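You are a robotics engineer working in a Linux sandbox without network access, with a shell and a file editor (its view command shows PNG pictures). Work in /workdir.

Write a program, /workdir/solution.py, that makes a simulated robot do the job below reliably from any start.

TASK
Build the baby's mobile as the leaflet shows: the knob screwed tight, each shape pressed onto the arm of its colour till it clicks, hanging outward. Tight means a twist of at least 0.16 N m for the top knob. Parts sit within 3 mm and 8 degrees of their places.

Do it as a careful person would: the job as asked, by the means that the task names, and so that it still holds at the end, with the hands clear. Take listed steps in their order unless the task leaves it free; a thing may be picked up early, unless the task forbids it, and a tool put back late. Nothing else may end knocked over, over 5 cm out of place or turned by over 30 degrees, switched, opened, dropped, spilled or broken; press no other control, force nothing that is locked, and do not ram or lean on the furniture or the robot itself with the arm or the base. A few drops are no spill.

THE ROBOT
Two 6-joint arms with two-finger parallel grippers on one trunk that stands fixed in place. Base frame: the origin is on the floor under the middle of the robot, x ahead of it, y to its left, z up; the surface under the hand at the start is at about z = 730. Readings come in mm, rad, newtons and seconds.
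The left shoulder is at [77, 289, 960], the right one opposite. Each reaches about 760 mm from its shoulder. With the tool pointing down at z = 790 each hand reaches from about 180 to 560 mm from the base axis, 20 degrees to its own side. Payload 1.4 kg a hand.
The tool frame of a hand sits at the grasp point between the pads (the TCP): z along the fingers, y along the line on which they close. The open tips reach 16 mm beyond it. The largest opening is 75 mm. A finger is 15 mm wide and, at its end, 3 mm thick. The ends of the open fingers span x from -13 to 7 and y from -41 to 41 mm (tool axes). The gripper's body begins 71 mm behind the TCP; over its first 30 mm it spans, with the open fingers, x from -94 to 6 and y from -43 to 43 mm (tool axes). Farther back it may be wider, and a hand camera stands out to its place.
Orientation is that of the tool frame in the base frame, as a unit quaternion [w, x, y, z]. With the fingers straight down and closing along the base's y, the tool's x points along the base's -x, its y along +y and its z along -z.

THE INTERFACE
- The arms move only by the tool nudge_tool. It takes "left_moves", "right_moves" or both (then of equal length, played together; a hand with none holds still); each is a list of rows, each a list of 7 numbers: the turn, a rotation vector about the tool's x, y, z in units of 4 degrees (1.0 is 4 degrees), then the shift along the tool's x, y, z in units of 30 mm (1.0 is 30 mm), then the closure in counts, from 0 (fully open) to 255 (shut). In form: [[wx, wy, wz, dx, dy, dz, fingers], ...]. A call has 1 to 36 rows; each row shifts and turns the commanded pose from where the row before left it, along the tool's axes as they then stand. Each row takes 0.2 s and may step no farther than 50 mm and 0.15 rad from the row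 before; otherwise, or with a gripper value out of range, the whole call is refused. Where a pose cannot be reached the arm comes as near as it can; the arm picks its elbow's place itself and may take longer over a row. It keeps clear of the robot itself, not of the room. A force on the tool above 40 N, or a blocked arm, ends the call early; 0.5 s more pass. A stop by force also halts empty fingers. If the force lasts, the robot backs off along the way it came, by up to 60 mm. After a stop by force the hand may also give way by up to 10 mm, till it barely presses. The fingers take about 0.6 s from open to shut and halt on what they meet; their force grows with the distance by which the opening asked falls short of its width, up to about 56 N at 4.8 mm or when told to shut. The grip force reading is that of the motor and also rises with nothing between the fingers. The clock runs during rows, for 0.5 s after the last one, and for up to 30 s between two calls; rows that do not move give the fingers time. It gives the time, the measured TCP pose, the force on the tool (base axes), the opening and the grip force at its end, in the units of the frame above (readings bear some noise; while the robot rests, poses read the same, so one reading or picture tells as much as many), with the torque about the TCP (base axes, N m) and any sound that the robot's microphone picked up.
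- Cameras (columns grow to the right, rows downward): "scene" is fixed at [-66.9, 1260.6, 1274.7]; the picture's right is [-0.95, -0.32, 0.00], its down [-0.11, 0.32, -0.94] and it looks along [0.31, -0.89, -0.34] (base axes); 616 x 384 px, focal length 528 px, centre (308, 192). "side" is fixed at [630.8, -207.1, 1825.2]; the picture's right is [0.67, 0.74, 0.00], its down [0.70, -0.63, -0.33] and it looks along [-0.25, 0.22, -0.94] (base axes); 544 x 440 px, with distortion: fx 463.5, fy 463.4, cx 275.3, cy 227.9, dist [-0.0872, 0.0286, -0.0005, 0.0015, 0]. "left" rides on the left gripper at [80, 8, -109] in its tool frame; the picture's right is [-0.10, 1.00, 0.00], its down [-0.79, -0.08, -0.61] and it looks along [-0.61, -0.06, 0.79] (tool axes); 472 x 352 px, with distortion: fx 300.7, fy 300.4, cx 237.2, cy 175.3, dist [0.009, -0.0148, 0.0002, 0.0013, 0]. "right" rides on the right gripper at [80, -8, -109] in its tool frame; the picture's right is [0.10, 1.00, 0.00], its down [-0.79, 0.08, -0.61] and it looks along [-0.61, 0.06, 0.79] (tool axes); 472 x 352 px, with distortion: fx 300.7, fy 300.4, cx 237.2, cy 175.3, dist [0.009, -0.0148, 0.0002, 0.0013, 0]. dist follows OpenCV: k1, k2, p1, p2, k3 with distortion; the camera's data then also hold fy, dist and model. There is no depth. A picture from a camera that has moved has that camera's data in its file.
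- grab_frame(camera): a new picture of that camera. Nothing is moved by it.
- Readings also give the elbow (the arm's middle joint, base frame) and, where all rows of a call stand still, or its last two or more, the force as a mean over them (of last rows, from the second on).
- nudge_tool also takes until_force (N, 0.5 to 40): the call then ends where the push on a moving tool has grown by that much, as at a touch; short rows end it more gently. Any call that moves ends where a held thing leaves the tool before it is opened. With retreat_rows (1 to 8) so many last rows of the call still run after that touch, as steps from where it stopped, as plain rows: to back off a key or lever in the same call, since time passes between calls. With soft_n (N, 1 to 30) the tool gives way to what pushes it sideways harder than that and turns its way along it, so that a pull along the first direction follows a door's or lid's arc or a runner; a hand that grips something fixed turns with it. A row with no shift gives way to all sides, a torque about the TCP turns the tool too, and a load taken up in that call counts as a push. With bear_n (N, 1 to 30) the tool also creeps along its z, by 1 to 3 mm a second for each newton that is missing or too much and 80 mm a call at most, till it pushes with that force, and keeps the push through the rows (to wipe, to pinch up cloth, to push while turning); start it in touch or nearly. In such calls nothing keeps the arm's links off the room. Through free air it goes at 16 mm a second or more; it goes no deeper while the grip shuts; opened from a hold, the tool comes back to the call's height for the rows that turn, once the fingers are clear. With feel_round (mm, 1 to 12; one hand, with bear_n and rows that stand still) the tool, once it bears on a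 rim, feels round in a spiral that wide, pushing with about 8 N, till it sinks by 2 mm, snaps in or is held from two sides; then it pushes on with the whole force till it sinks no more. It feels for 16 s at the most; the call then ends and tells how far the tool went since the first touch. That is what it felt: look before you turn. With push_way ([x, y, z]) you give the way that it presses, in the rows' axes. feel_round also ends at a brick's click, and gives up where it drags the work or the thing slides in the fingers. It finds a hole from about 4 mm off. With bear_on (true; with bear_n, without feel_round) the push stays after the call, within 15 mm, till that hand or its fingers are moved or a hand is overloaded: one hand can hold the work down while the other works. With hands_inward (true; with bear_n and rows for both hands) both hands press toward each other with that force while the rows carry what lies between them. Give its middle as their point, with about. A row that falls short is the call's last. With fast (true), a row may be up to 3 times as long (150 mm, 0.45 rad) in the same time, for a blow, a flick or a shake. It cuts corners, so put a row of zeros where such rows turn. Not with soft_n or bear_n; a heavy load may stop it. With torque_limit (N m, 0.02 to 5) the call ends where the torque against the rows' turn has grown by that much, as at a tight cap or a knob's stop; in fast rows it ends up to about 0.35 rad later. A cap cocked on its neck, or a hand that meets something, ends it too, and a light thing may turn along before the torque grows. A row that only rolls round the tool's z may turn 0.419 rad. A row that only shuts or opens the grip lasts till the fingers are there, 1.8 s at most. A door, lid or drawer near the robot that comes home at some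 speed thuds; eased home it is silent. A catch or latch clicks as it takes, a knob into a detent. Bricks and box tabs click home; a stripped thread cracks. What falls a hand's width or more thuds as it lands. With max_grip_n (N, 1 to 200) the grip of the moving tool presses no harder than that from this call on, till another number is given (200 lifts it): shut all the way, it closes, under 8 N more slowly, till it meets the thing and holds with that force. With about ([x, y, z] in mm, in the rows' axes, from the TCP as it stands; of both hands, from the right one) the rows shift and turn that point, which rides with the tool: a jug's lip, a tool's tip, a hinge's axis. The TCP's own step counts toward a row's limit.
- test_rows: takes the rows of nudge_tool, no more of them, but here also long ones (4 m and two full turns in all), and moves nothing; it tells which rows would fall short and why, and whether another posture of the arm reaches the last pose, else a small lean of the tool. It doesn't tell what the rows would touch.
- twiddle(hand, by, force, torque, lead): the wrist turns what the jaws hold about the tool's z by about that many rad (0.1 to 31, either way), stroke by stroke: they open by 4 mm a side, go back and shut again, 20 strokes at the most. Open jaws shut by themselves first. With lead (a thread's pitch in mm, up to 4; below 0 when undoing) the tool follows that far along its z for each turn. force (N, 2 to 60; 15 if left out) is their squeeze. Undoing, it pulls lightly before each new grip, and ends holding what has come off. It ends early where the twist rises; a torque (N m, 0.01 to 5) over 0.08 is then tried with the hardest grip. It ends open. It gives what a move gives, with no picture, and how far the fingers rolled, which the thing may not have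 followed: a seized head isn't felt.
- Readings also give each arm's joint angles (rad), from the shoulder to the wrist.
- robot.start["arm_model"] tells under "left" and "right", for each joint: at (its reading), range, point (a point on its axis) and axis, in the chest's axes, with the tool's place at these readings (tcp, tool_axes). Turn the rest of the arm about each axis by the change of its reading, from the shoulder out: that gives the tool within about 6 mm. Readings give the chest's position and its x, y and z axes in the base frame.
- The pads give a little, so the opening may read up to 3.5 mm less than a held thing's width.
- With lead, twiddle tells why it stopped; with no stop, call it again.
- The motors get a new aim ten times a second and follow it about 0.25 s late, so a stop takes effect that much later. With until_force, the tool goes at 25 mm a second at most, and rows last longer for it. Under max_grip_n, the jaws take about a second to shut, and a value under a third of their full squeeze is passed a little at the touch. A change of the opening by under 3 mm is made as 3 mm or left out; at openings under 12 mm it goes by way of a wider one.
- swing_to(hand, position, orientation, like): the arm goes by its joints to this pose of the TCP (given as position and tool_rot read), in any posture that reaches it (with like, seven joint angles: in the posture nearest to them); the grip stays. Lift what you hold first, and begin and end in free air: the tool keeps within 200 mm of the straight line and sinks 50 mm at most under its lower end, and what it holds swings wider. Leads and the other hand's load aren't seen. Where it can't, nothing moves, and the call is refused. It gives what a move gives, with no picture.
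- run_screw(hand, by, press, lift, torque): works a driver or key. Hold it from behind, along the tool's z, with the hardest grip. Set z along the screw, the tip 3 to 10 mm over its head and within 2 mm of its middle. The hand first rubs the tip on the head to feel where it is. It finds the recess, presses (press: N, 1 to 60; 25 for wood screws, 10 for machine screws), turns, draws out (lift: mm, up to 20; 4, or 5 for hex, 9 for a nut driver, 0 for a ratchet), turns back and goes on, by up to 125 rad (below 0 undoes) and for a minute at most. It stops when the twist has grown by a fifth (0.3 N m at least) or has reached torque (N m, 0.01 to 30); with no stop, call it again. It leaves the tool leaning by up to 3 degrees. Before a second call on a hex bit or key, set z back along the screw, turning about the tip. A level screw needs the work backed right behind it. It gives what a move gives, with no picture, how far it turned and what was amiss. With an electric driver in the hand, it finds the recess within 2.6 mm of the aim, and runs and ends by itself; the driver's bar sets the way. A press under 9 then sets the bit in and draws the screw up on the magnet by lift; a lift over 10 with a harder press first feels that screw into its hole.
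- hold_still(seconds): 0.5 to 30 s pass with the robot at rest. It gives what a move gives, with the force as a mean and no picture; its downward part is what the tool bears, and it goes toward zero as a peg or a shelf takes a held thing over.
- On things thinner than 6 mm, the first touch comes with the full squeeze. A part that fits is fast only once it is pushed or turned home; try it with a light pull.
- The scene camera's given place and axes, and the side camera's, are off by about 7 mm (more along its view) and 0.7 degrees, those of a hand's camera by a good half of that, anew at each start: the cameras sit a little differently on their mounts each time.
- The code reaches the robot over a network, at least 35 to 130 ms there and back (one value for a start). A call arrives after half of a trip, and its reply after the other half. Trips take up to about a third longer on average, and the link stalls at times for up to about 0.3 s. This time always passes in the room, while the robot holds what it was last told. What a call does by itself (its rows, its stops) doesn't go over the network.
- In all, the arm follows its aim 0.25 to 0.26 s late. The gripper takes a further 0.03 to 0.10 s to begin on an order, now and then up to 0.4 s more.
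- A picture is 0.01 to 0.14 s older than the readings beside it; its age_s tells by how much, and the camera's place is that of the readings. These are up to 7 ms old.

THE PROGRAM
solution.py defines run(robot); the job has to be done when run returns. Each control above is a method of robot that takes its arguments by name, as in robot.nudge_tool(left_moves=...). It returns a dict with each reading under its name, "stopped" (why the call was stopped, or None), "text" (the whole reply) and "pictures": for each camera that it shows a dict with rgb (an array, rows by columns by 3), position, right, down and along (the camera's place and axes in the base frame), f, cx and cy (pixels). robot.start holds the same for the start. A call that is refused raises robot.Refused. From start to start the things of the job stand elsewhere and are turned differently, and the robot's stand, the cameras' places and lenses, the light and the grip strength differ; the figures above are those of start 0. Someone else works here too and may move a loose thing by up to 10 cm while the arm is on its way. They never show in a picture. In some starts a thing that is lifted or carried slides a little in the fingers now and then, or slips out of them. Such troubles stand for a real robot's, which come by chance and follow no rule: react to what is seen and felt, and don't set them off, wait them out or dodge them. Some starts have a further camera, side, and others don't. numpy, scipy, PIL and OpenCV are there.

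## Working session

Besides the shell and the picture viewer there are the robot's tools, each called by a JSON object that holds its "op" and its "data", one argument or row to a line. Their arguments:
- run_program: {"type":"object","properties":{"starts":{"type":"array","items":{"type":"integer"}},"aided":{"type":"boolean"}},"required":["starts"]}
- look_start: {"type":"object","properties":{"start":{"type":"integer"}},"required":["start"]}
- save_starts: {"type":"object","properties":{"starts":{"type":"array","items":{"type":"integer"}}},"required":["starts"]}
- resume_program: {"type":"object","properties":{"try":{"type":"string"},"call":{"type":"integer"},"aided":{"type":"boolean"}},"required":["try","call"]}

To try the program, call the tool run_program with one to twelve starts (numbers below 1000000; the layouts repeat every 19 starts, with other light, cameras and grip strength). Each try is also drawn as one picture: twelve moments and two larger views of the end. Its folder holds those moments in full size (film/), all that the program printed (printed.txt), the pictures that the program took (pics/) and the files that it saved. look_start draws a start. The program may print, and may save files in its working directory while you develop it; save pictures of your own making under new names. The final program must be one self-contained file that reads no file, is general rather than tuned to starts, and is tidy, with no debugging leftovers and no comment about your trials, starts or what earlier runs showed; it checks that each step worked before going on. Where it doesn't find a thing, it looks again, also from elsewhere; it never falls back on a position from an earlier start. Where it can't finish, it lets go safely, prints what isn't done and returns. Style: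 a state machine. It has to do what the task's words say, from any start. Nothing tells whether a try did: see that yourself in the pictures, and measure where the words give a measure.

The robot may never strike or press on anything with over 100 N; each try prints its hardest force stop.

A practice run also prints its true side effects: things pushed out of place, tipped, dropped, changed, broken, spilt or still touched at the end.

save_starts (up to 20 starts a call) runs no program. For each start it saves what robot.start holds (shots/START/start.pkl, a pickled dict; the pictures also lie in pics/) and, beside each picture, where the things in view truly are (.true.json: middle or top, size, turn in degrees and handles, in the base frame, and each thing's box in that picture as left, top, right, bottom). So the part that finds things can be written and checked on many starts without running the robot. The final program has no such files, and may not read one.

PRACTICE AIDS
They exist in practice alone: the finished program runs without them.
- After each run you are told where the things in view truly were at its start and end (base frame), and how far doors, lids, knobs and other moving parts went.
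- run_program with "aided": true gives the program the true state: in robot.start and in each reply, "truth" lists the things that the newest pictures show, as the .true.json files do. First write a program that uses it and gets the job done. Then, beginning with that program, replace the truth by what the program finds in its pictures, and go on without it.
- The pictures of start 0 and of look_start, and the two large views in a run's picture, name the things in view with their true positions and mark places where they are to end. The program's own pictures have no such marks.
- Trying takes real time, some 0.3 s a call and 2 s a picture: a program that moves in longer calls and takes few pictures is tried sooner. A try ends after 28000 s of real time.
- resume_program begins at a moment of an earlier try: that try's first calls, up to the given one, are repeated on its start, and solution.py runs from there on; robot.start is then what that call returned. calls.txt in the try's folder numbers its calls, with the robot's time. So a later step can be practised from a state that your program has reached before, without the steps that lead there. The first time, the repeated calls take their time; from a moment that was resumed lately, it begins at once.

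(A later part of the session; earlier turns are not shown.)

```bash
("                self.command = self.cell.read_pose(self.side)\n                raise","                self.command, self.astray = self.cell.read_pose(self.side), True\n                raise"),
("        self.command = tool_pose(self.side, self.joints + self.droop)\n","        self.droop, self.astray = DROOP, False\n        self.command = tool_pose(self.side, np.clip(self.joints + DROOP, LOWEST + 0.02, HIGHEST - 0.02))\n"),
('''    def make_room(self, joints, gap=45):
        """Parks the other hand, if it is empty and this one would come near it at these readings."""
        if not self.world.children(self.other.side):
            alone, both = (Obstacles(self.world, self.side, other_arm=flag).gaps(joints, self.opening) for flag in (False, True))
            if (both < np.minimum(alone, (0, FAR / 2, gap, gap)) - 0.1).any():
                self.other.travel(PARKED, polite=True)
''','''    def reach(self, pose):
        joints = self.world.joints_for(self.side, pose)
        if leeway(joints) < -0.03:
            raise Setback(f"out of the {self.side} hand's reach")
        return joints

    def make_room(self, joints, gap=90):
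        """Parks the other hand, if it is empty and this one would come near it at these readings."""
        if not self.world.children(self.other.side) and arms_gap(self.world, self.world.joints | {self.side: joints}) < gap:
            self.other.travel(PARKED, polite=True)
'''),
('''        if leeway(joints) < -0.03:
            raise Setback(f"out of the {self.side} hand's reach")
        if not polite:''','''        if not polite:'''),
('''        joints = self.world.joints_for(self.side, pose)
        if leeway(joints) < -0.03:
            raise Setback(f"out of the {self.side} hand's reach")
        self.glide(tool_pose(self.side, self.aim(joints, self.joints)), step, **options)''','''        self.glide(tool_pose(self.side, self.aim(self.reach(pose), self.joints)), step, **options)'''),
('''    def pushing(self, pose, force, point=(0, 0, 0)):
        """The command with which the tool, held up at this true pose, pushes with a force at a point of its frame."""
        joints = self.world.joints_for(self.side, pose)
        if leeway(joints) < -0.03:
            raise Setback(f"out of the {self.side} hand's reach")
        points, axes, tool = self.world.chain(self.side, joints)
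        torques = np.cross(axes, carried(tool, np.asarray(point, float)) - points) @ force / 1000
        return tool_pose(self.side, joints + self.droop + torques / STIFFNESS)
''','''    def give(self, joints, force, point=(0, 0, 0)):
        """How far the joints give way when the tool pushes with a force at a point of its frame."""
        points, axes, tool = self.world.chain(self.side, joints)
        return np.cross(axes, carried(tool, np.asarray(point, float)) - points) @ force / 1000 / STIFFNESS

    def push(self, pose, force, point, step=3.0):
        """Gives the command with which the tool, held up at this true pose, pushes with a force at a point of its frame."""
        joints = self.reach(pose)
        self.glide(tool_pose(self.side, joints + self.droop + self.give(joints, force, point)), step, rest=2)

    def sweep(self, poses, force=np.zeros(3), fast=False):
        """Goes through some true poses without a stop, pushing with a force."""
        commands, last = [self.command], self.joints
        for pose in poses:
            joints = self.reach(pose)
            start, change = commands[-1], None
            change = between(start, tool_pose(self.side, self.aim(joints, last) + self.give(joints, force)))
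            count, last = int(max(norm(change[:3]) / 45, norm(change[3:]) / (0.43 if fast else 0.145))) + 1, joints
            commands += [start @ untwist(change * k / count) for k in range(1, count + 1)]
        self.play(commands[1:], rest=2, fast=fast)
'''),
('''    def look(self, skip=()):
        sight = self.sight()
        sight.study(skip)''','''    def look(self):
        sight = self.sight()
        sight.study()'''),
("def vantage(self, targets, distances, direction=UP, within=60, avoid=(), through=()):","def vantage(self, targets, distances, direction=UP, within=60, avoid=(), through=(), others=()):"),
("The things named in through may be in its way.\n","The things named in through may be in its way.\n        The arm stays well away from the other one, as it stands and at the readings in others.\n"),
("obstacles.roomy(tools[order], self.opening)","obstacles.roomy(tools[order])"),
('''                if obstacles.spare(joints[k], self.opening, np.array([20, 20, 22, 20])) > 0:
''','''                gap = min(arms_gap(world, {self.side: joints[k], self.other.side: each}) for each in (self.other.joints, *others))
                if gap > 50 and obstacles.spare(joints[k], self.opening, np.array([20, 20, 22, 20])) > 0:
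'''),
("            start, change = commands[-1], None\n","            start = commands[-1]\n"),
)
EOF
cat > src/i_job.py <<'EOF'
# ---------------------------------------------------------------------------------------------------------------------
# The job

PATIENCE = 9  # how many setbacks are borne for one part
THREAD_PITCH = 1.25
SEARCH_SPOTS = [np.array([x, y, BOARD_Z]) for x in (250.0, 400.0, 550.0, 690.0) for y in range(-600, 601, 150)]


class State(Enum):
    SURVEY = auto()
    CHOOSE = auto()
    LOCATE = auto()
    PICK = auto()
    CARRY = auto()
    LAY = auto()
    SLIDE_ON = auto()
    START_THREAD = auto()
    CLICK_ON = auto()
    RELEASE = auto()
    TURN = auto()
    INSPECT = auto()
    RECOVER = auto()
    FINISH = auto()


class Job:
    """The state machine. Each state is a method of the same name that gives the next one."""

    def __init__(self, robot):
        self.cell = Cell(robot)
        self.world, self.hands = self.cell.world, self.cell.hands
        self.state, self.part, self.plan, self.hand = State.SURVEY, None, None, self.hands["left"]
        self.site, self.turn_left = None, 0.0
        self.tight = self.upright = self.inspected = False
        self.setbacks, self.shunned = Counter(), {name: [] for name in PARTS}

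    def step(self):
        try:
            self.state = getattr(self, self.state.name.lower())()
        except (Setback, self.cell.robot.Refused) as trouble:
            print(f"{self.state.name.lower()} ({self.part}): {trouble}")
            self.setbacks[self.part] += 1
            self.state = State.RECOVER

    # -- Taking stock

    def survey(self):
        """Calibrates the cameras, and looks over the whole table."""
        world, hands = self.world, self.hands.values()
        for hand in hands:
            hand.travel(view_joints(world, hand.side, *OVERVIEW))
        for hand in hands:
            hand.open(22)
            sight = hand.sight()
            sight.calibrate_mount()
            sight.calibrate_colours()
            hand.open()
        sights = [hand.sight() for hand in hands]
        for sight in sights:
            sight.calibrate_mount()
        if not find_board(world, sights):
            raise Setback("no board in sight")
        for sight in sights:
            sight.study()
            sight.note_clutter()
        for hand in hands:
            for view in VIEWS:
                hand.travel(view_joints(world, hand.side, *view))
                sights.append(hand.look())
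                sights[-1].note_clutter()
            hand.travel(PARKED)
        find_leaflet(world, sights)
        return State.CHOOSE

    def choose(self):
        """Finds the next step from what the world holds."""
        world = self.world
        if self.holding():
            return State.CARRY
        if max(self.setbacks.values(), default=0) > PATIENCE:
            return State.FINISH
        if "board" not in world:
            return State.SURVEY
        for self.part in PARTS:
            if self.part not in world or (world.loose(self.part) and self.part not in world.sure):
                return State.LOCATE
        if self.site is None:
            self.site = choose_site(world)
        if world.loose("foot") and norm(world.pose("foot")[:3, 3] - self.site) > 20:
            return self.choose_for_site()
        for self.part in ("mast", "disc", *ARMS, "knob"):
            if not world.built_in(self.part):
                return self.take_up(self.planner().plan(self.goals(), world.pose("foot")[:3, 3]))
        shapes = [name for name in SHAPES if not world.built_in(name)]
        if not self.tight or not (shapes or self.upright):
            self.turn_left = 20
            return State.TURN
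        if shapes:
            self.part = shapes[0]
            self.turn_left, name, plan = plan_shapes(world, shapes, self.shunned) or (0, shapes[0], None)
            self.part = "knob" if self.turn_left else name
            return State.TURN if self.turn_left else self.take_up(plan)
        return State.FINISH if self.inspected else State.INSPECT

    def choose_for_site(self):
        """Clears the foot's site, then brings the foot there."""
        world = self.world
        for self.part in PARTS[1:]:
            if crowding(world, self.part, self.site) > 0:
                later = goals_of(moved_foot(world, frame(self.site)), "mast") if self.part == "mast" else []
                rests = resting_places(world, self.part, self.site, MODELS[self.part].rests())
                plan = self.planner().detour(rests, later) or self.planner().detour(rests, [])
                if plan or off_things(world, [self.part], self.site) < FOOT_RADIUS + 8:
                    return self.take_up(plan)
        self.part = "foot"
        return self.take_up(self.planner().plan(self.goals(), self.site))

    def planner(self, held_by=None):
        return Planner(self.world, self.part, held_by, self.shunned[self.part])

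    def goals(self):
        if self.part == "foot":
            return [Place(frame(self.site) @ spin(UP, yaw)) for yaw in range(0, 360, 30)]
        return goals_of(self.world, self.part)

    def take_up(self, plan):
        self.plan = plan
        if plan is None:
            raise Setback("no grasp in reach")
        self.hand = self.hands[plan.side]
        return State.PICK

    def holding(self):
        return bool(self.world.children(self.hand.side))

    def view(self, spot, distances):
        """Looks down on a spot with the nearer hand, or else with the other. None if neither can."""
        for hand in sorted(self.hands.values(), key=lambda hand: norm(spot - SHOULDERS[hand.side])):
            hand.open()
            if norm((spot - hand.other.pose[:3, 3])[:2]) < 260:
                hand.other.travel(PARKED, polite=True)
            lean = np.append(RANDOM.normal(0, 0.2, 2), 1)
            joints = hand.vantage(spot + 12 * UP, distances, lean, 55, through=[self.part])
            if joints is not None:
                hand.travel(joints, polite=True)
                sight = hand.look()
                sight.review()
                return sight
        return None

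    def locate(self):
        """Takes close looks at the part till it is sure how it lies. If it isn't there, searches the whole table."""
        world, name = self.world, self.part
        distances = (270, 380) if name in ARMS or name in ("mast", "foot") else (200, 340)
        tried, spots = [], list(SEARCH_SPOTS)
        usual = world.hints[name][0] if world.hints[name] else world.pose("board")[:3, 3]
        while name not in world.sure:
            if name in world:
                sights = [self.view(world.middle(name), distances) for _ in range(3) if name in world and name not in world.sure]
                if name in world and any(name in sight.matches for sight in sights if sight):
                    world.sure.add(name)
                elif name in world:
                    world.forget(name)
                continue
            hints = [hint for hint in world.hints[name] if sum(norm(hint - spot) < 60 for spot in tried) < 2]
            if hints and len(tried) < 8 + 2 * (len(SEARCH_SPOTS) - len(spots)):
                spot = max(hints, key=lambda hint: sum(norm(hint - other) < 45 for other in hints)
                           + min(0, off_edge(world, hint)) / 40)
            elif spots:
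                spot = spots.pop(np.argmin([norm(spot - usual) for spot in spots]))
            else:
                self.setbacks[name] += PATIENCE // 2
                raise Setback("not found")
            tried.append(spot)
            self.view(spot, distances)
        return State.CHOOSE

    # -- Picking, carrying and laying down

    def pick(self):
        world, name, plan, hand = self.world, self.part, self.plan, self.hand
        planned, point = world.pose(name), carried(inverse(plan.grasp), plan.point)
        hand.open(plan.width + 2 * FINGER_PLAY)
        hand.travel(hand.reach(planned @ plan.grasp @ shift(z=-BACK_OFF)))
        seen = name in hand.look().matches
        if name not in world or norm(world.middle(name) - carried(planned, MODELS[name].middle)) > 9:
            world.sure.discard(name)
            raise Setback("it has been moved")
        self.shunned[name].append(plan)
        hand.line(self.grasp_pose() @ shift(z=-20))
        if not (name in hand.look().matches or seen) or name not in world:
            raise Setback("it doesn't show where the hand expects it")
        hand.settle(self.grasp_pose() @ shift(z=-20), point, 1.0, 1.5, 3)
        tool = self.grasp_pose()
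        hand.line(shift(z=1) @ tool, 8)
        error = hand.settle(tool, point, 0.9, 2.0, 3)
        log('at grasp', error, hand.force)
        if norm(error) > 4.5:
            raise Setback("the fingers don't get round it")
        hand.grip()
        world.attach(name, hand.side, spread(1.5, 1.5, 2, 2) if plan.firm else spread(2.5, 2.5, 7, 7))
        log('gripped', hand.opening, plan.width)
        self.check_grip()
        hand.line(shift(z=LIFT) @ hand.pose, 8, free=False)
        hand.learn(1.0)
        self.check_load()
        log('lifted', hand.opening, between(inverse(plan.grasp), world.value[name]) * (1, 1, 1, 57, 57, 57))
        self.shunned[name].pop()
        return State.CARRY

    def grasp_pose(self):
        """The planned grasp on the part as it is now known to lie, turned as planned where the part is round."""
        return self.world.pose(self.part) @ self.plan.grasp

    def grip_fits(self):
        return max(0.5, self.plan.width - (6.5 if self.plan.firm else 12)) < self.hand.opening < self.plan.width + 5

    def check_grip(self):
        if not self.grip_fits():
            raise Setback(f"the fingers are {self.hand.opening:.0f} mm apart, not {self.plan.width:.0f}")

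    def check_load(self):
        self.check_grip()
        if self.part in self.hand.look().missed and self.part in self.hand.look().missed:
            raise Setback("it doesn't show in the hand as it should")

    def carry(self):
        """Plans anew for the part as it sits in the fingers, and takes it over its goal."""
        world, hand, planner = self.world, self.hand, self.planner(self.plan)
        goal, quitting = self.plan.goal, self.setbacks[self.part] > PATIENCE
        goals = [] if quitting else self.goals() if goal.seat or self.part == "foot" else [goal]
        site = world.pose("foot")[:3, 3] if world.children("foot") else self.site
        plan = planner.plan(goals, site)
        if plan is None:
            raise Setback("there is no place for it")
        self.plan = plan
        hand.travel(hand.reach(self.over_goal(plan.goal.rise + 5)))
        self.check_load()
        if plan.goal.seat is None:
            return State.LAY
        return State.CLICK_ON if self.part in SHAPES else State.START_THREAD if self.part == "knob" else State.SLIDE_ON

    def goal_pose(self):
        seat = self.plan.goal.seat
        return self.world.pose(seat.parent) @ seat.pose if seat else self.plan.goal.pose

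    def over_goal(self, height):
        """The tool's pose with which the part is this far over its goal."""
        goal = self.goal_pose()
        way = goal[:3, 2] if self.plan.goal.seat else UP
        return frame(height * way) @ goal @ inverse(self.world.value[self.part])

    def misfit(self):
        return between(self.goal_pose(), self.world.pose(self.part))

    def mouth(self):
        """The held part's origin in the tool frame."""
        return self.world.value[self.part][:3, 3]

    def let_go(self):
        self.hand.open(self.hand.opening + 3 + 2 * FINGER_PLAY)

    def lay(self):
        world, name, hand = self.world, self.part, self.hand
        shell = carried(self.goal_pose(), MODELS[name].cloud)
        if off_things(world, [other for other in world.things() if world.loose(other)], shell).min() < 3:
            self.plan = self.plan._replace(goal=Place(shift(z=-100) @ self.plan.goal.pose))
            raise Setback("its place has been taken")
        hand.line(self.over_goal(6))
        hand.settle(self.over_goal(6), within=2, degrees=1.5, tries=3)
        if name == "foot":
            hand.droop = DROOP
        hand.line(self.over_goal(-0.7), 4, free=False)
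        log('down', self.misfit(), hand.force)
        self.let_go()
        world.add(name, None, self.plan.goal.pose, spread(3, 3, 4, 4))
        if name == "foot":
            world.rest(name)
        hand.line(hand.pose @ shift(z=-BACK_OFF))
        hand.look().review()
        return State.CHOOSE

    # -- Putting parts on their seats

    def weakest(self):
        """The level direction in which the part's place over its seat is least sure, and the deviation in it."""
        turn = self.world.pose(self.part)[:2, :3]
        values, vectors = np.linalg.eigh(turn @ self.world.doubt(self.plan.goal.seat.parent, self.part)[:3, :3] @ turn.T)
        return np.append(vectors[:, 1], 0), np.sqrt(values[1])

    def watch(self, point, rise=0.7, distances=(230, 400), **options):
        """Brings the other hand to where it sees a point from the side."""
        other = self.hand.other
        other.open()
        way = unit((SHOULDERS[other.side] - point) * (1, 1, 0)) + rise * UP
        joints = other.vantage(point, distances, way, 70, **options)
        log('vantage', joints)
        other.travel(PARKED if joints is None else joints, polite=True)

    def align(self, height):
        """Holds the part over its seat, and corrects its place by both cameras."""
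        world, hand, seat = self.world, self.hand, self.plan.goal.seat
        hand.line(self.over_goal(height), 6)
        for attempt in range(5):
            error = hand.settle(self.over_goal(height), self.mouth(), 0.6, 0.7, 4)
            world.loosen(self.part, spread(0.15, 0.15, 0.15, 0.15))
            if self.part != "mast":
                world.loosen("mast", 0.2 * WOBBLE)
            self.check_load()
            if attempt and self.weakest()[1] > 0.5:
                self.watch_seat()
            hand.other.look()
            log('align', error, self.misfit() * (1, 1, 1, 57, 57, 57), self.weakest()[1])
            if norm(self.misfit()[:2]) < 0.7 and norm(self.misfit()[3:]) < 1.5 * DEGREE and self.weakest()[1] < 0.5 + 0.1 * attempt:
                return

    def watch_seat(self):
        seat, ends = self.plan.goal.seat, (self.over_goal(0), self.over_goal(0) @ shift(z=-BACK_OFF))
        self.watch(carried(self.goal_pose(), seat.entry * UP), avoid=[self.weakest()[0]], through=(self.part, seat.parent),
                   others=[self.hand.reach(end) for end in ends])

    def approach_seat(self):
        self.watch_seat()
        self.hand.other.look()
        self.hand.settle(self.over_goal(self.plan.goal.rise - 5), self.mouth(), 0.8, 1.0, 4)

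    def ease_down(self, lowest, stride):
        """Pushes the part lightly down toward a height over its seat, till it stalls. Gives the height reached."""
        height, stalls = self.plan.goal.seat.entry + 2, 0
        while height > lowest + 0.8 and stalls < 2:
            ahead = 2 if height > self.plan.goal.seat.entry - 5 else min(stride, height)
            self.hand.push(self.over_goal(height - ahead), -4 * UP, self.mouth())
            self.check_grip()
            reached = self.misfit()[2]
            log('push', self.misfit() * (1, 1, 1, 57, 57, 57), self.hand.force)
            stalls, height = stalls + 1 if reached > height - 1 else 0, reached
        return height

    def slide_on(self):
        """The mast is pushed down to the bottom of its socket; the disc and the arms slide home once they are guided."""
        entry = self.plan.goal.seat.entry
        lowest, stride, enough = (0, 8, 2.5) if self.part == "mast" else (max(0, entry - 12), 3, entry - 5)
        self.approach_seat()
        for _ in range(4):
            self.align(entry + 3.5)
            if self.ease_down(lowest, stride) < enough:
                return State.RELEASE
        self.shunned[self.part].append(self.plan)
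        self.plan = self.plan._replace(firm=False)
        raise Setback("it doesn't go on")

    def start_thread(self):
        """Lowers the knob onto its stud, and gives it a first stroke."""
        world, hand = self.world, self.hand
        self.approach_seat()
        for _ in range(4):
            self.align(self.plan.goal.seat.entry + 3)
            if self.ease_down(0, 2) < 2:
                hand.grip(25)
                hand.sweep(stroke_from(world, hand.side, self.goal_pose(), self.over_goal(0))[:17], -3 * UP)
                return State.RELEASE
        self.shunned["knob"].append(self.plan)
        self.plan = self.plan._replace(firm=False)
        raise Setback("it doesn't go onto its stud")

    def click_on(self):
        """Lowers a shape's cap over its pin, and presses ever harder till it clicks."""
        hand, seat = self.hand, self.plan.goal.seat
        self.upright = self.inspected = False
        self.approach_seat()
        for _ in range(4):
            self.align(seat.entry + 3.5)
            self.cell.sounds.clear()
            if self.ease_down(3, 2) < 5.5:
                break
        else:
            self.shunned[self.part].append(self.plan)
            self.plan = self.plan._replace(firm=False)
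            raise Setback("it doesn't go over its pin")
        way, drift = carried(self.goal_pose(), np.array([(0, 0, 0), (-0.25, 0, -1)])), np.zeros(6)
        for newtons in (6, 8, 10, 12, 14, 17, 20, 24, 28):
            if self.cell.sounds:
                break
            height = self.misfit()[2]
            drift += 0.5 * self.misfit() * (1, 1, 0, 1, 1, 1)
            target = self.goal_pose() @ shift(z=height - 1) @ untwist(-drift) @ inverse(self.world.value[self.part])
            hand.push(target, newtons * (way[1] - way[0]), self.mouth(), 2)
            log('press', newtons, self.misfit() * (1, 1, 1, 57, 57, 57), hand.force)
            self.check_grip()
        self.world.loosen("mast", 4 * WOBBLE)
        if not self.cell.sounds:
            raise Setback("it doesn't click")
        return State.RELEASE

    def release(self):
        """Lets go of a part on its seat, and checks that it sits there."""
        world, name, hand, seat = self.world, self.part, self.hand, self.plan.goal.seat
        height = self.misfit()[2]
        hand.line(hand.pose if name == "knob" else self.over_goal(max(0, height)), 3, free=False)
        self.let_go()
        world.add(name, seat.parent, seat.pose, spread(0.2, 1 + max(0, height) / 2, 0.7, 2))
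        world.loosen("mast", WOBBLE)
        hand.line(hand.pose @ shift(z=-BACK_OFF))
        sights = hand.look(), hand.other.look()
        log('seated', self.misfit() * (1, 1, 1, 57, 57, 57))
        if not any(name in sight.matches for sight in sights):
            self.view(world.middle(name), (200, 340))
        if not world.best_view[name]:
            world.forget(name)
            raise Setback("it doesn't show on its seat")
        return State.CHOOSE

    def turn(self):
        """Turns the knob clockwise till the mobile has turned along as far as is wanted.

        The foot slips on the felt only at a twist well above the one that makes the knob tight, the more so as the hand
        bears down on it. Each stroke also sets the mast upright.
        """
        world = self.world
        side, grasp = plan_stroke(world)
        hand = self.hand = self.hands[side]
        start, spun = world.pose("knob") @ grasp, 0.0
        hand.open(52)
        hand.travel(hand.reach(start @ shift(z=-BACK_OFF / 2)))
        hand.look()
        stroke = stroke_from(world, side, world.pose("knob"), start)
        self.watch(world.middle("knob") - 20 * UP, 0.6, (320, 430), through=PARTS, others=[hand.reach(tool) for tool in stroke[::6]])
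        hand.other.look()
        while True:
            start[:3, 3] = carried(world.pose("knob"), 12 * UP) - 8 * start[:3, 2]
            hand.line(start, 8)
            hand.settle(start, (0, 0, 8), 0.8, 2, 3)
            hand.grip(25)
            log('knob grip', hand.opening)
            if not 24 < hand.opening < 33:
                raise Setback("the knob isn't between the fingers")
            axis = world.pose("foot")
            upright = frame(np.append(axis[:2, 3] - world.pose("knob")[:2, 3], 0)) @ start
            stroke = stroke_from(world, side, axis, upright)[:round(self.turn_left / STROKE_STEP) + 1 if self.tight else None]
            hand.sweep(stroke, -6 * UP)
            log('stroke', len(stroke), hand.force, self.cell.reply[side + '_wrist_torque'])
            hand.line(stroke[-1], 4, free=False)
            hand.open(52)
            spun += STROKE_STEP * (len(stroke) - 1)
            self.follow_stroke(STROKE_STEP * (len(stroke) - 1))
            if self.turn_left < 6:
                break
            if spun > 360 * 10:
                raise Setback("the knob doesn't get tight")
            hand.sweep([*stroke[::-3], stroke[0]], fast=True)
        hand.line(hand.pose @ shift(z=-BACK_OFF / 2))
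        hand.look()
        self.upright = True
        return State.CHOOSE

    def follow_stroke(self, degrees):
        """Sees how far the knob has come down in a stroke, and how far the mobile has turned along."""
        world = self.world
        world.value["knob"] = shift(z=max(STACK_TOP, world.value["knob"][2, 3] - THREAD_PITCH * degrees / 360))
        world.loosen("knob", spread(0, 0.4, 0.2, 0))
        world.loosen("mast", WOBBLE)
        before, sights = yaw_of(world.pose("mast")), [hand.sight() for hand in (self.hand.other, self.hand)]
        if all(sight.find_yaw() is None for sight in sights):
            raise Setback("the mobile's arms don't show")
        for sight in sights:
            sight.study()
        turn = (before - yaw_of(world.pose("mast")) + 30) % 360 - 30
        log('turned', turn, 'knob', world.value['knob'][:3, 3], 'foot', world.pose('foot')[:3, 3], full('knob'), full('foot'))
        if turn > 12 and world.value["knob"][2, 3] < STACK_TOP + 1.5:
            self.tight = True
        if self.tight:
            self.turn_left -= turn

    # -- Ending

    def inspect(self):
        """Looks at the mobile from both sides: every shape has to hang on its pin."""
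        world, seen = self.world, set()
        for name in SHAPES:
            if name not in seen:
                self.part = name
                sights = [self.view(world.middle(name) + 30 * UP, (230, 380)) for _ in range(2)]
                seen.update(*(sight.matches for sight in sights if sight))
            if name not in seen:
                world.forget(name)
                raise Setback("it doesn't hang on its pin any more")
        self.inspected = True
        return State.CHOOSE

    def recover(self):
        """Frees the hand, and gives up the belief in a load that isn't there."""
        world, hand = self.world, self.hand
        if self.setbacks[self.part] > PATIENCE + 5:
            return State.FINISH
        for each in self.hands.values():
            if each.astray:
                each.resync()
        hand.play([], rest=2)
        if self.holding() and not (self.grip_fits() and self.part not in hand.look().missed):
            world.forget(self.part)
        if not self.holding() and hand.closure == 255:
            self.let_go()
        hand.withdraw()
        if "board" in world:
            hand.look()
        world.sure.discard(self.part)
        return State.CHOOSE

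    def finish(self):
        for hand in self.hands.values():
            hand.open()
            hand.travel(PARKED, polite=True)
        undone = [name for name in PARTS[1:] if not self.world.built_in(name)] + ["tightening the knob"] * (not self.tight)
        print("Not done: " + ", ".join(undone) if undone else "The mobile is built.")
        return None
EOF
python3 - <<'EOF'
def edit(p,*pairs):
    s=open(p).read()
    for a,b in pairs:
        assert s.count(a)==1,(p,a,s.count(a))
        s=s.replace(a,b)
    open(p,'w').write(s)
edit('src/f_plan.py',('''def turned_mobile(world, degrees):
    """The world as it would be with the mobile turned clockwise."""
    trial = copy.copy(world)
    trial.value = world.value | {"foot": world.value["foot"] @ spin(UP, -degrees)}''','''def moved_foot(world, pose):
    """The world as it would be with the foot, and all that is on it, at another pose."""
    trial = copy.copy(world)
    trial.value = world.value | {"foot": pose}'''),
("trial, found = turned_mobile(world, turn), {}","trial, found = moved_foot(world, world.pose(\"foot\") @ spin(UP, -turn)), {}"))
edit('src/g_move.py',('''    def open(self, opening''','''    def withdraw(self):
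        """If the hand is close to something, takes a load straight up, or empty fingers straight back, as far as it can."""
        if Obstacles(self.world, self.side).gaps(self.joints, self.opening).min() < 14:
            up, back = UP, -self.pose[:3, 2]
            ways = [length * way for way in ((up,) if self.world.children(self.side) else (back, up)) for length in (45, 30, 15)]
            poses = [frame(way) @ self.pose for way in ways]
            self.line(next((pose for pose in poses if leeway(self.world.joints_for(self.side, pose)) > 0), self.pose), 6)

    def open(self, opening'''))
edit('dev/wrap.py',("def run(robot):\n    global DEV\n","def full(n):\n    t=DEV.truth.get(TRUE[n]);return t and (n[:6],[int(x) for x in t['centre']],t['yaw'],t['tilt'])\ndef run(robot):\n    global DEV,print\n    print=say\n"),
("log('==',job.state,getattr(job,'part',''),'real %.0f'%(time.time()-DEV.t0))","log('==',job.state.name,job.part,'real %.0f cpu %.0f'%(time.time()-DEV.t0,time.process_time()),*([] if job.state.name not in ('PICK','LAY') else [job.plan.side,'cost %.1f w %.0f'%(job.plan.cost,job.plan.width),'seat' if job.plan.goal.seat else job.plan.goal.pose[:2,3].round(),'lean %.0f/%.0f'%tuple(np.degrees(np.arccos(-(T@job.plan.grasp)[2,2])) for T in (job.world.pose(job.part),job.plan.goal.pose))]))"),
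("            job.step();cks[DEV.n]=dumps(job)\n","            job.step();cks[DEV.n]=dumps(job);open('log.txt','w').write('\\n'.join(DEV.lines)+'\\n')\n            if sum(job.setbacks.values())>STOP_AFTER: break\n"),
("EXP_AT=None","EXP_AT=None\nSTOP_AFTER=4"))
edit('dev/p3.py',("w.value=turned_mobile(w,r[0]).value","w.value['foot']=w.value['foot']@spin(UP,-r[0])"))
EOF
./mk.py; python3 -m pyflakes solution.py 2>/dev/null | head; cat > /tmp/q.py <<'EOF'
exec(open('dev/plib.py').read())
w=built(world_of(0),(315,50),0,[])
t=time.time();side,g=plan_stroke(w);k=w.pose('knob');print(side,g,len(stroke_from(w,side,k,k@g)),(k@g)[2],time.time()-t)
EOF
dev/r.sh /tmp/q.py
```

```text
Traceback (most recent call last):
  File "/tmp/t_q.py_6557.py", line 2553, in <module>
    w=built(world_of(0),(315,50),0,[])
  File "<string>", line 4, in built
  File "/tmp/t_q.py_6557.py", line 473, in add
    self.sure.discard(name)
    ^^^^^^^^^
AttributeError: 'World' object has no attribute 'sure'
```

```bash
cd /workdir; ls; ls src dev; wc -l src/*.py; cat mk.py; cat dev/surveys.txt; cat dev/two.sh dev/r.sh
```

```text
crops.py
dev
kin.py
lg
mk.py
mont.py
pics
plot.py
runs
shots
solution.py
src
start0
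tr.py
v
dev:
004_start13.cam
004_start18.cam
004_start3.cam
b1.pkl
b1.py
base0.py
base1.py
c1.py
c2.py
c3.py
cal0.py
cal1.py
cal2.py
colours.pkl
dbg.py
e2.py
e3.py
e4.py
e5.py
g1.py
g2.py
g3.pkl
g3.py
g4.py
geo.py
k5.py
km.pkl
km.py
km2.py
km3.py
m1.py
map.py
p1.py
p2.py
p3.py
p4.py
p5.py
p6.py
plib.py
r.sh
replay.py
sh.py
sh1.pkl
sh1.py
sh2.pkl
sh2.py
show.py
st.py
st2.py
surveys.txt
t1.py
t10.py
t11.py
t12.py
t2.py
t3.py
t4.py
t5.py
t6.py
t7.py
t8.py
t9.py
trace.py
two.sh
worlds
wrap.py
x1.py
xlib.py

src:
a_head.py
b_kin.py
c_mesh.py
d_est.py
e_vis.py
f_plan.py
g_move.py
h_look.py
i_job.py
    97 src/a_head.py
    77 src/b_kin.py
   233 src/c_mesh.py
   186 src/d_est.py
   489 src/e_vis.py
   522 src/f_plan.py
   249 src/g_move.py
    55 src/h_look.py
   515 src/i_job.py
  2423 total
#!/usr/bin/env python3
"""mk.py [-r RUN CALL] [exp.py] : builds a development solution.py"""
import sys,glob,pickle,base64
a=sys.argv[1:];s=''.join(open(f).read().rstrip('\n')+'\n\n\n' for f in sorted(glob.glob('src/[a-z]_*.py')))+open('dev/wrap.py').read()
if a and a[0]=='-r':
    run=glob.glob(f'runs/{a[1]}*')[0];c=pickle.load(open(run+'/cks.pkl','rb'));n=int(a[2]);n=max(k for k in c if k<=n);a=a[3:]
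    s+=f'RESUME=({n},{base64.b64encode(c[n])!r})\n';print('resume',run,n)
for f in a: s+=open(f).read()
open('solution.py','w').write(s);compile(s,'solution.py','exec')
008_start0 008_start3 008_start7 031_start1 031_start10 031_start2 031_start4 031_start5 031_start6 031_start8 031_start9 032_start30 032_start31 032_start32 032_start33 032_start34 032_start35 032_start36 032_start37
#!/bin/bash
# two.sh script args... : splits the args over two processes
f=$1; shift; n=$(( ($# + 1) / 2 )); cd /workdir
dev/r.sh $f "${@:1:$n}" > /tmp/two_a.log 2>&1 & dev/r.sh $f "${@:$((n+1))}" > /tmp/two_b.log 2>&1; wait; cat /tmp/two_a.log /tmp/two_b.log
#!/bin/bash
# r.sh script args : run dev script on top of the sources
cd /workdir; f=$1; shift; t=/tmp/t_$(basename $f)_$$.py; cat src/[a-z]_*.py dev/wrap.py dev/dbg.py $f > $t; OMP_NUM_THREADS=1 OPENBLAS_NUM_THREADS=1 python3 $t "$@"
```

```bash
cd /workdir; cat src/a_*.py src/b_*.py
```

```text
"""Builds the table mobile: foot, mast, hub disc, three arms, top knob, six shapes.

The hands' cameras match mesh models of the parts to their pictures. One Kalman filter keeps the parts' poses together
with the errors of both arms, so that every picture also calibrates the arm that took it. A planner chooses grasps and
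paths that are free of collisions, and a state machine takes each part from where it lies to its seat and checks it.
Lengths are in mm and angles in rad, unless a name says degrees. A pose is a 4 x 4 matrix.
"""
import copy
from collections import Counter, namedtuple
from enum import Enum, auto
from functools import lru_cache

import cv2
import numpy as np
from scipy.spatial import ConvexHull, cKDTree
from scipy.spatial.transform import Rotation

# ---------------------------------------------------------------------------------------------------------------------
# Poses

AHEAD, LEFT, UP = np.eye(3)
DEGREE = np.pi / 180
norm = np.linalg.norm


def unit(vector):
    return np.asarray(vector, float) / norm(vector)


def frame(position=(0, 0, 0), turn=(0, 0, 0)):
    """The pose with this position and this turn, given as a rotation vector or as a matrix."""
    pose, turn = np.eye(4), np.array(turn, float)
    pose[:3, :3] = turn if turn.ndim == 2 else cv2.Rodrigues(turn)[0]
    pose[:3, 3] = position
    return pose


def shift(x=0.0, y=0.0, z=0.0):
    return frame((x, y, z))


def spin(axis, degrees):
    return frame(turn=axis * degrees * DEGREE)


def inverse(pose):
    return frame(-pose[:3, 3] @ pose[:3, :3], pose[:3, :3].T)


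def carried(pose, points):
    return points @ pose[:3, :3].T + pose[:3, 3]


def twist(pose):
    """Position and rotation vector of a pose, as six numbers."""
    return np.concatenate([pose[:3, 3], Rotation.from_matrix(pose[:3, :3]).as_rotvec()])


def untwist(six):
    return frame(six[:3], six[3:])


def between(start, end):
    return twist(inverse(start) @ end)


def adjoint(pose):
    """Takes a small twist given in the pose's own frame to the frame in which the pose is given."""
    (x, y, z), turn, out = pose[:3, 3], pose[:3, :3], np.zeros((6, 6))
    out[:3, :3] = out[3:, 3:] = turn
    out[:3, 3:] = np.array([[0, -z, y], [z, 0, -x], [-y, x, 0]]) @ turn
    return out


def swing(start, end):
    """The smallest turn that takes one direction to another."""
    start, end = unit(start), unit(end)
    axis = np.cross(start, end)
    if norm(axis) < 1e-6:
        axis = np.cross(start, np.roll(start, 1) + (0.3, 0.5, 0.7))
    return frame(turn=unit(axis) * np.arccos(np.clip(start @ end, -1, 1)))


def turned(pose, turn, centre=None):
    """The pose after a turn given in the outer frame, about its own origin or about another centre."""
    centre = pose[:3, 3] if centre is None else np.asarray(centre, float)
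    return frame(centre) @ turn @ frame(-centre) @ pose


def spread(across, along, tilt_degrees, yaw_degrees, axis=UP):
    """Covariance of a twist, from its deviations across and along an axis, and in tilt of it and yaw about it."""
    on, cov = np.outer(axis, axis), np.zeros((6, 6))
    cov[:3, :3] = across ** 2 * (np.eye(3) - on) + along ** 2 * on
    cov[3:, 3:] = (tilt_degrees ** 2 * (np.eye(3) - on) + yaw_degrees ** 2 * on) * DEGREE ** 2
    return cov


# ---------------------------------------------------------------------------------------------------------------------
# The arms

SIDES = {"left": 1, "right": -1}
OTHER = {"left": "right", "right": "left"}
SHOULDERS = {side: np.array([60.0, 300.0 * sign, 960.0]) for side, sign in SIDES.items()}
SHOULDER_OFFSET, UPPER_ARM, FOREARM, ELBOW_KINK, WRIST_LINK = 20.0, 264.0, np.hypot(60, 245), np.arctan2(60, 245), 74.0
WRIST_TO_TCP = np.array([44.0, 0.0, 166.3])
LINK_MASSES = np.array([1.4, 1.0, 0.47, 0.4, 0.6])
# The elbow stops short of its full stretch, where the force reading is of no use.
LOWEST = np.array([-2.0, -1.3, 0.5, -1.536, 0.035, -2.059])
HIGHEST = np.array([2.0, 2.05, 2.95, 1.536, 3.107, 2.059])
FULL_OPENING = 75.0


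def arm_chain(side, joints):
    """A point on each joint's axis, the axes, and the tool's pose."""
    sign = SIDES[side]
    out = np.array([np.cos(joints[0]), -sign * np.sin(joints[0]), 0])
    across = np.array([-out[1], out[0], 0])
    pitch = joints[1] + joints[2] + joints[3]
    angles = np.array([joints[1], joints[1] + joints[2] - ELBOW_KINK, pitch, pitch + np.pi / 2])
    upper, fore, link, swivel = np.sin(angles)[:, None] * out + np.cos(angles)[:, None] * UP
    steps = [SHOULDERS[side], SHOULDER_OFFSET * out, UPPER_ARM * upper, FOREARM * fore, WRIST_LINK * link, 0 * UP]
    points = np.cumsum(steps, 0)
    z = link * np.sin(joints[4]) - sign * across * np.cos(joints[4])
    y = across * np.sin(joints[4]) + sign * link * np.cos(joints[4])
    cos, sin = np.cos(joints[5]), sign * np.sin(joints[5])
    turn = np.stack([swivel * cos - y * sin, y * cos + swivel * sin, z], 1)
    axes = np.array([-sign * UP, across, across, across, -sign * swivel, -sign * z])
    return points, axes, frame(points[5] + turn @ WRIST_TO_TCP, turn)


def tool_pose(side, joints):
    return arm_chain(side, joints)[2]


def arm_joints(side, poses):
    """The joint angles for one pose of the tool or for an array of them; NaN where it is out of reach."""
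    sign = SIDES[side]
    x, z = poses[..., :3, 0], poses[..., :3, 2]
    wrist = poses[..., :3, 3] - poses[..., :3, :3] @ WRIST_TO_TCP - SHOULDERS[side]
    heading = np.arctan2(wrist[..., 1], wrist[..., 0])
    cos, sin = np.cos(heading), np.sin(heading)
    pitch = np.arctan2(z[..., 0] * cos + z[..., 1] * sin, z[..., 2]) % (2 * np.pi)
    swivel = np.stack([np.cos(pitch) * cos, np.cos(pitch) * sin, -np.sin(pitch)], -1)
    sideways = np.arccos(np.clip(sign * (z[..., 0] * sin - z[..., 1] * cos), -1, 1))
    roll = np.arctan2(-sign * np.sum(np.cross(z, swivel) * x, -1), np.sum(swivel * x, -1))
    out = np.hypot(wrist[..., 0], wrist[..., 1]) - SHOULDER_OFFSET - WRIST_LINK * np.sin(pitch)
    up = wrist[..., 2] - WRIST_LINK * np.cos(pitch)
    bend = (out ** 2 + up ** 2 - UPPER_ARM ** 2 - FOREARM ** 2) / (2 * UPPER_ARM * FOREARM)
    bend = np.arccos(np.where(np.abs(bend) < 1, bend, np.nan))
    lean = np.arctan2(out, up) - np.arctan2(FOREARM * np.sin(bend), UPPER_ARM + FOREARM * np.cos(bend))
    return np.stack([-sign * heading, lean, bend + ELBOW_KINK, pitch - lean - bend - ELBOW_KINK, sideways, roll], -1)


def leeway(joints):
    """How far the joints are from their nearest limit; below zero if they are beyond it."""
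    return np.nan_to_num(np.minimum(joints - LOWEST, HIGHEST - joints).min(-1), nan=-1.0)


def weight_torques(side, joints):
    """The torques (N m) of the arm's own weight about its joints."""
    points, axes, tool = arm_chain(side, joints)
    centres = np.vstack([(points[1:4] + points[2:5]) / 2, points[4], points[4] + 70 * tool[:3, 2]])
    beyond = np.triu(np.ones((6, 5)), -1) * LINK_MASSES
    moment = beyond @ centres - beyond.sum(1)[:, None] * points
    return 9.81e-3 * (moment[:, 0] * axes[:, 1] - moment[:, 1] * axes[:, 0])


def camera_mount(side):
    """The pose of a hand's camera in the tool frame, as built."""
    sign = SIDES[side]
    axes = np.array([[-0.0975 * sign, 0.9952, 0], [-0.7873, -0.077 * sign, -0.6118], [-0.609, -0.0595 * sign, 0.791]])
    return frame((80, 7.65 * sign, -109), Rotation.from_matrix(axes.T).as_matrix())
```

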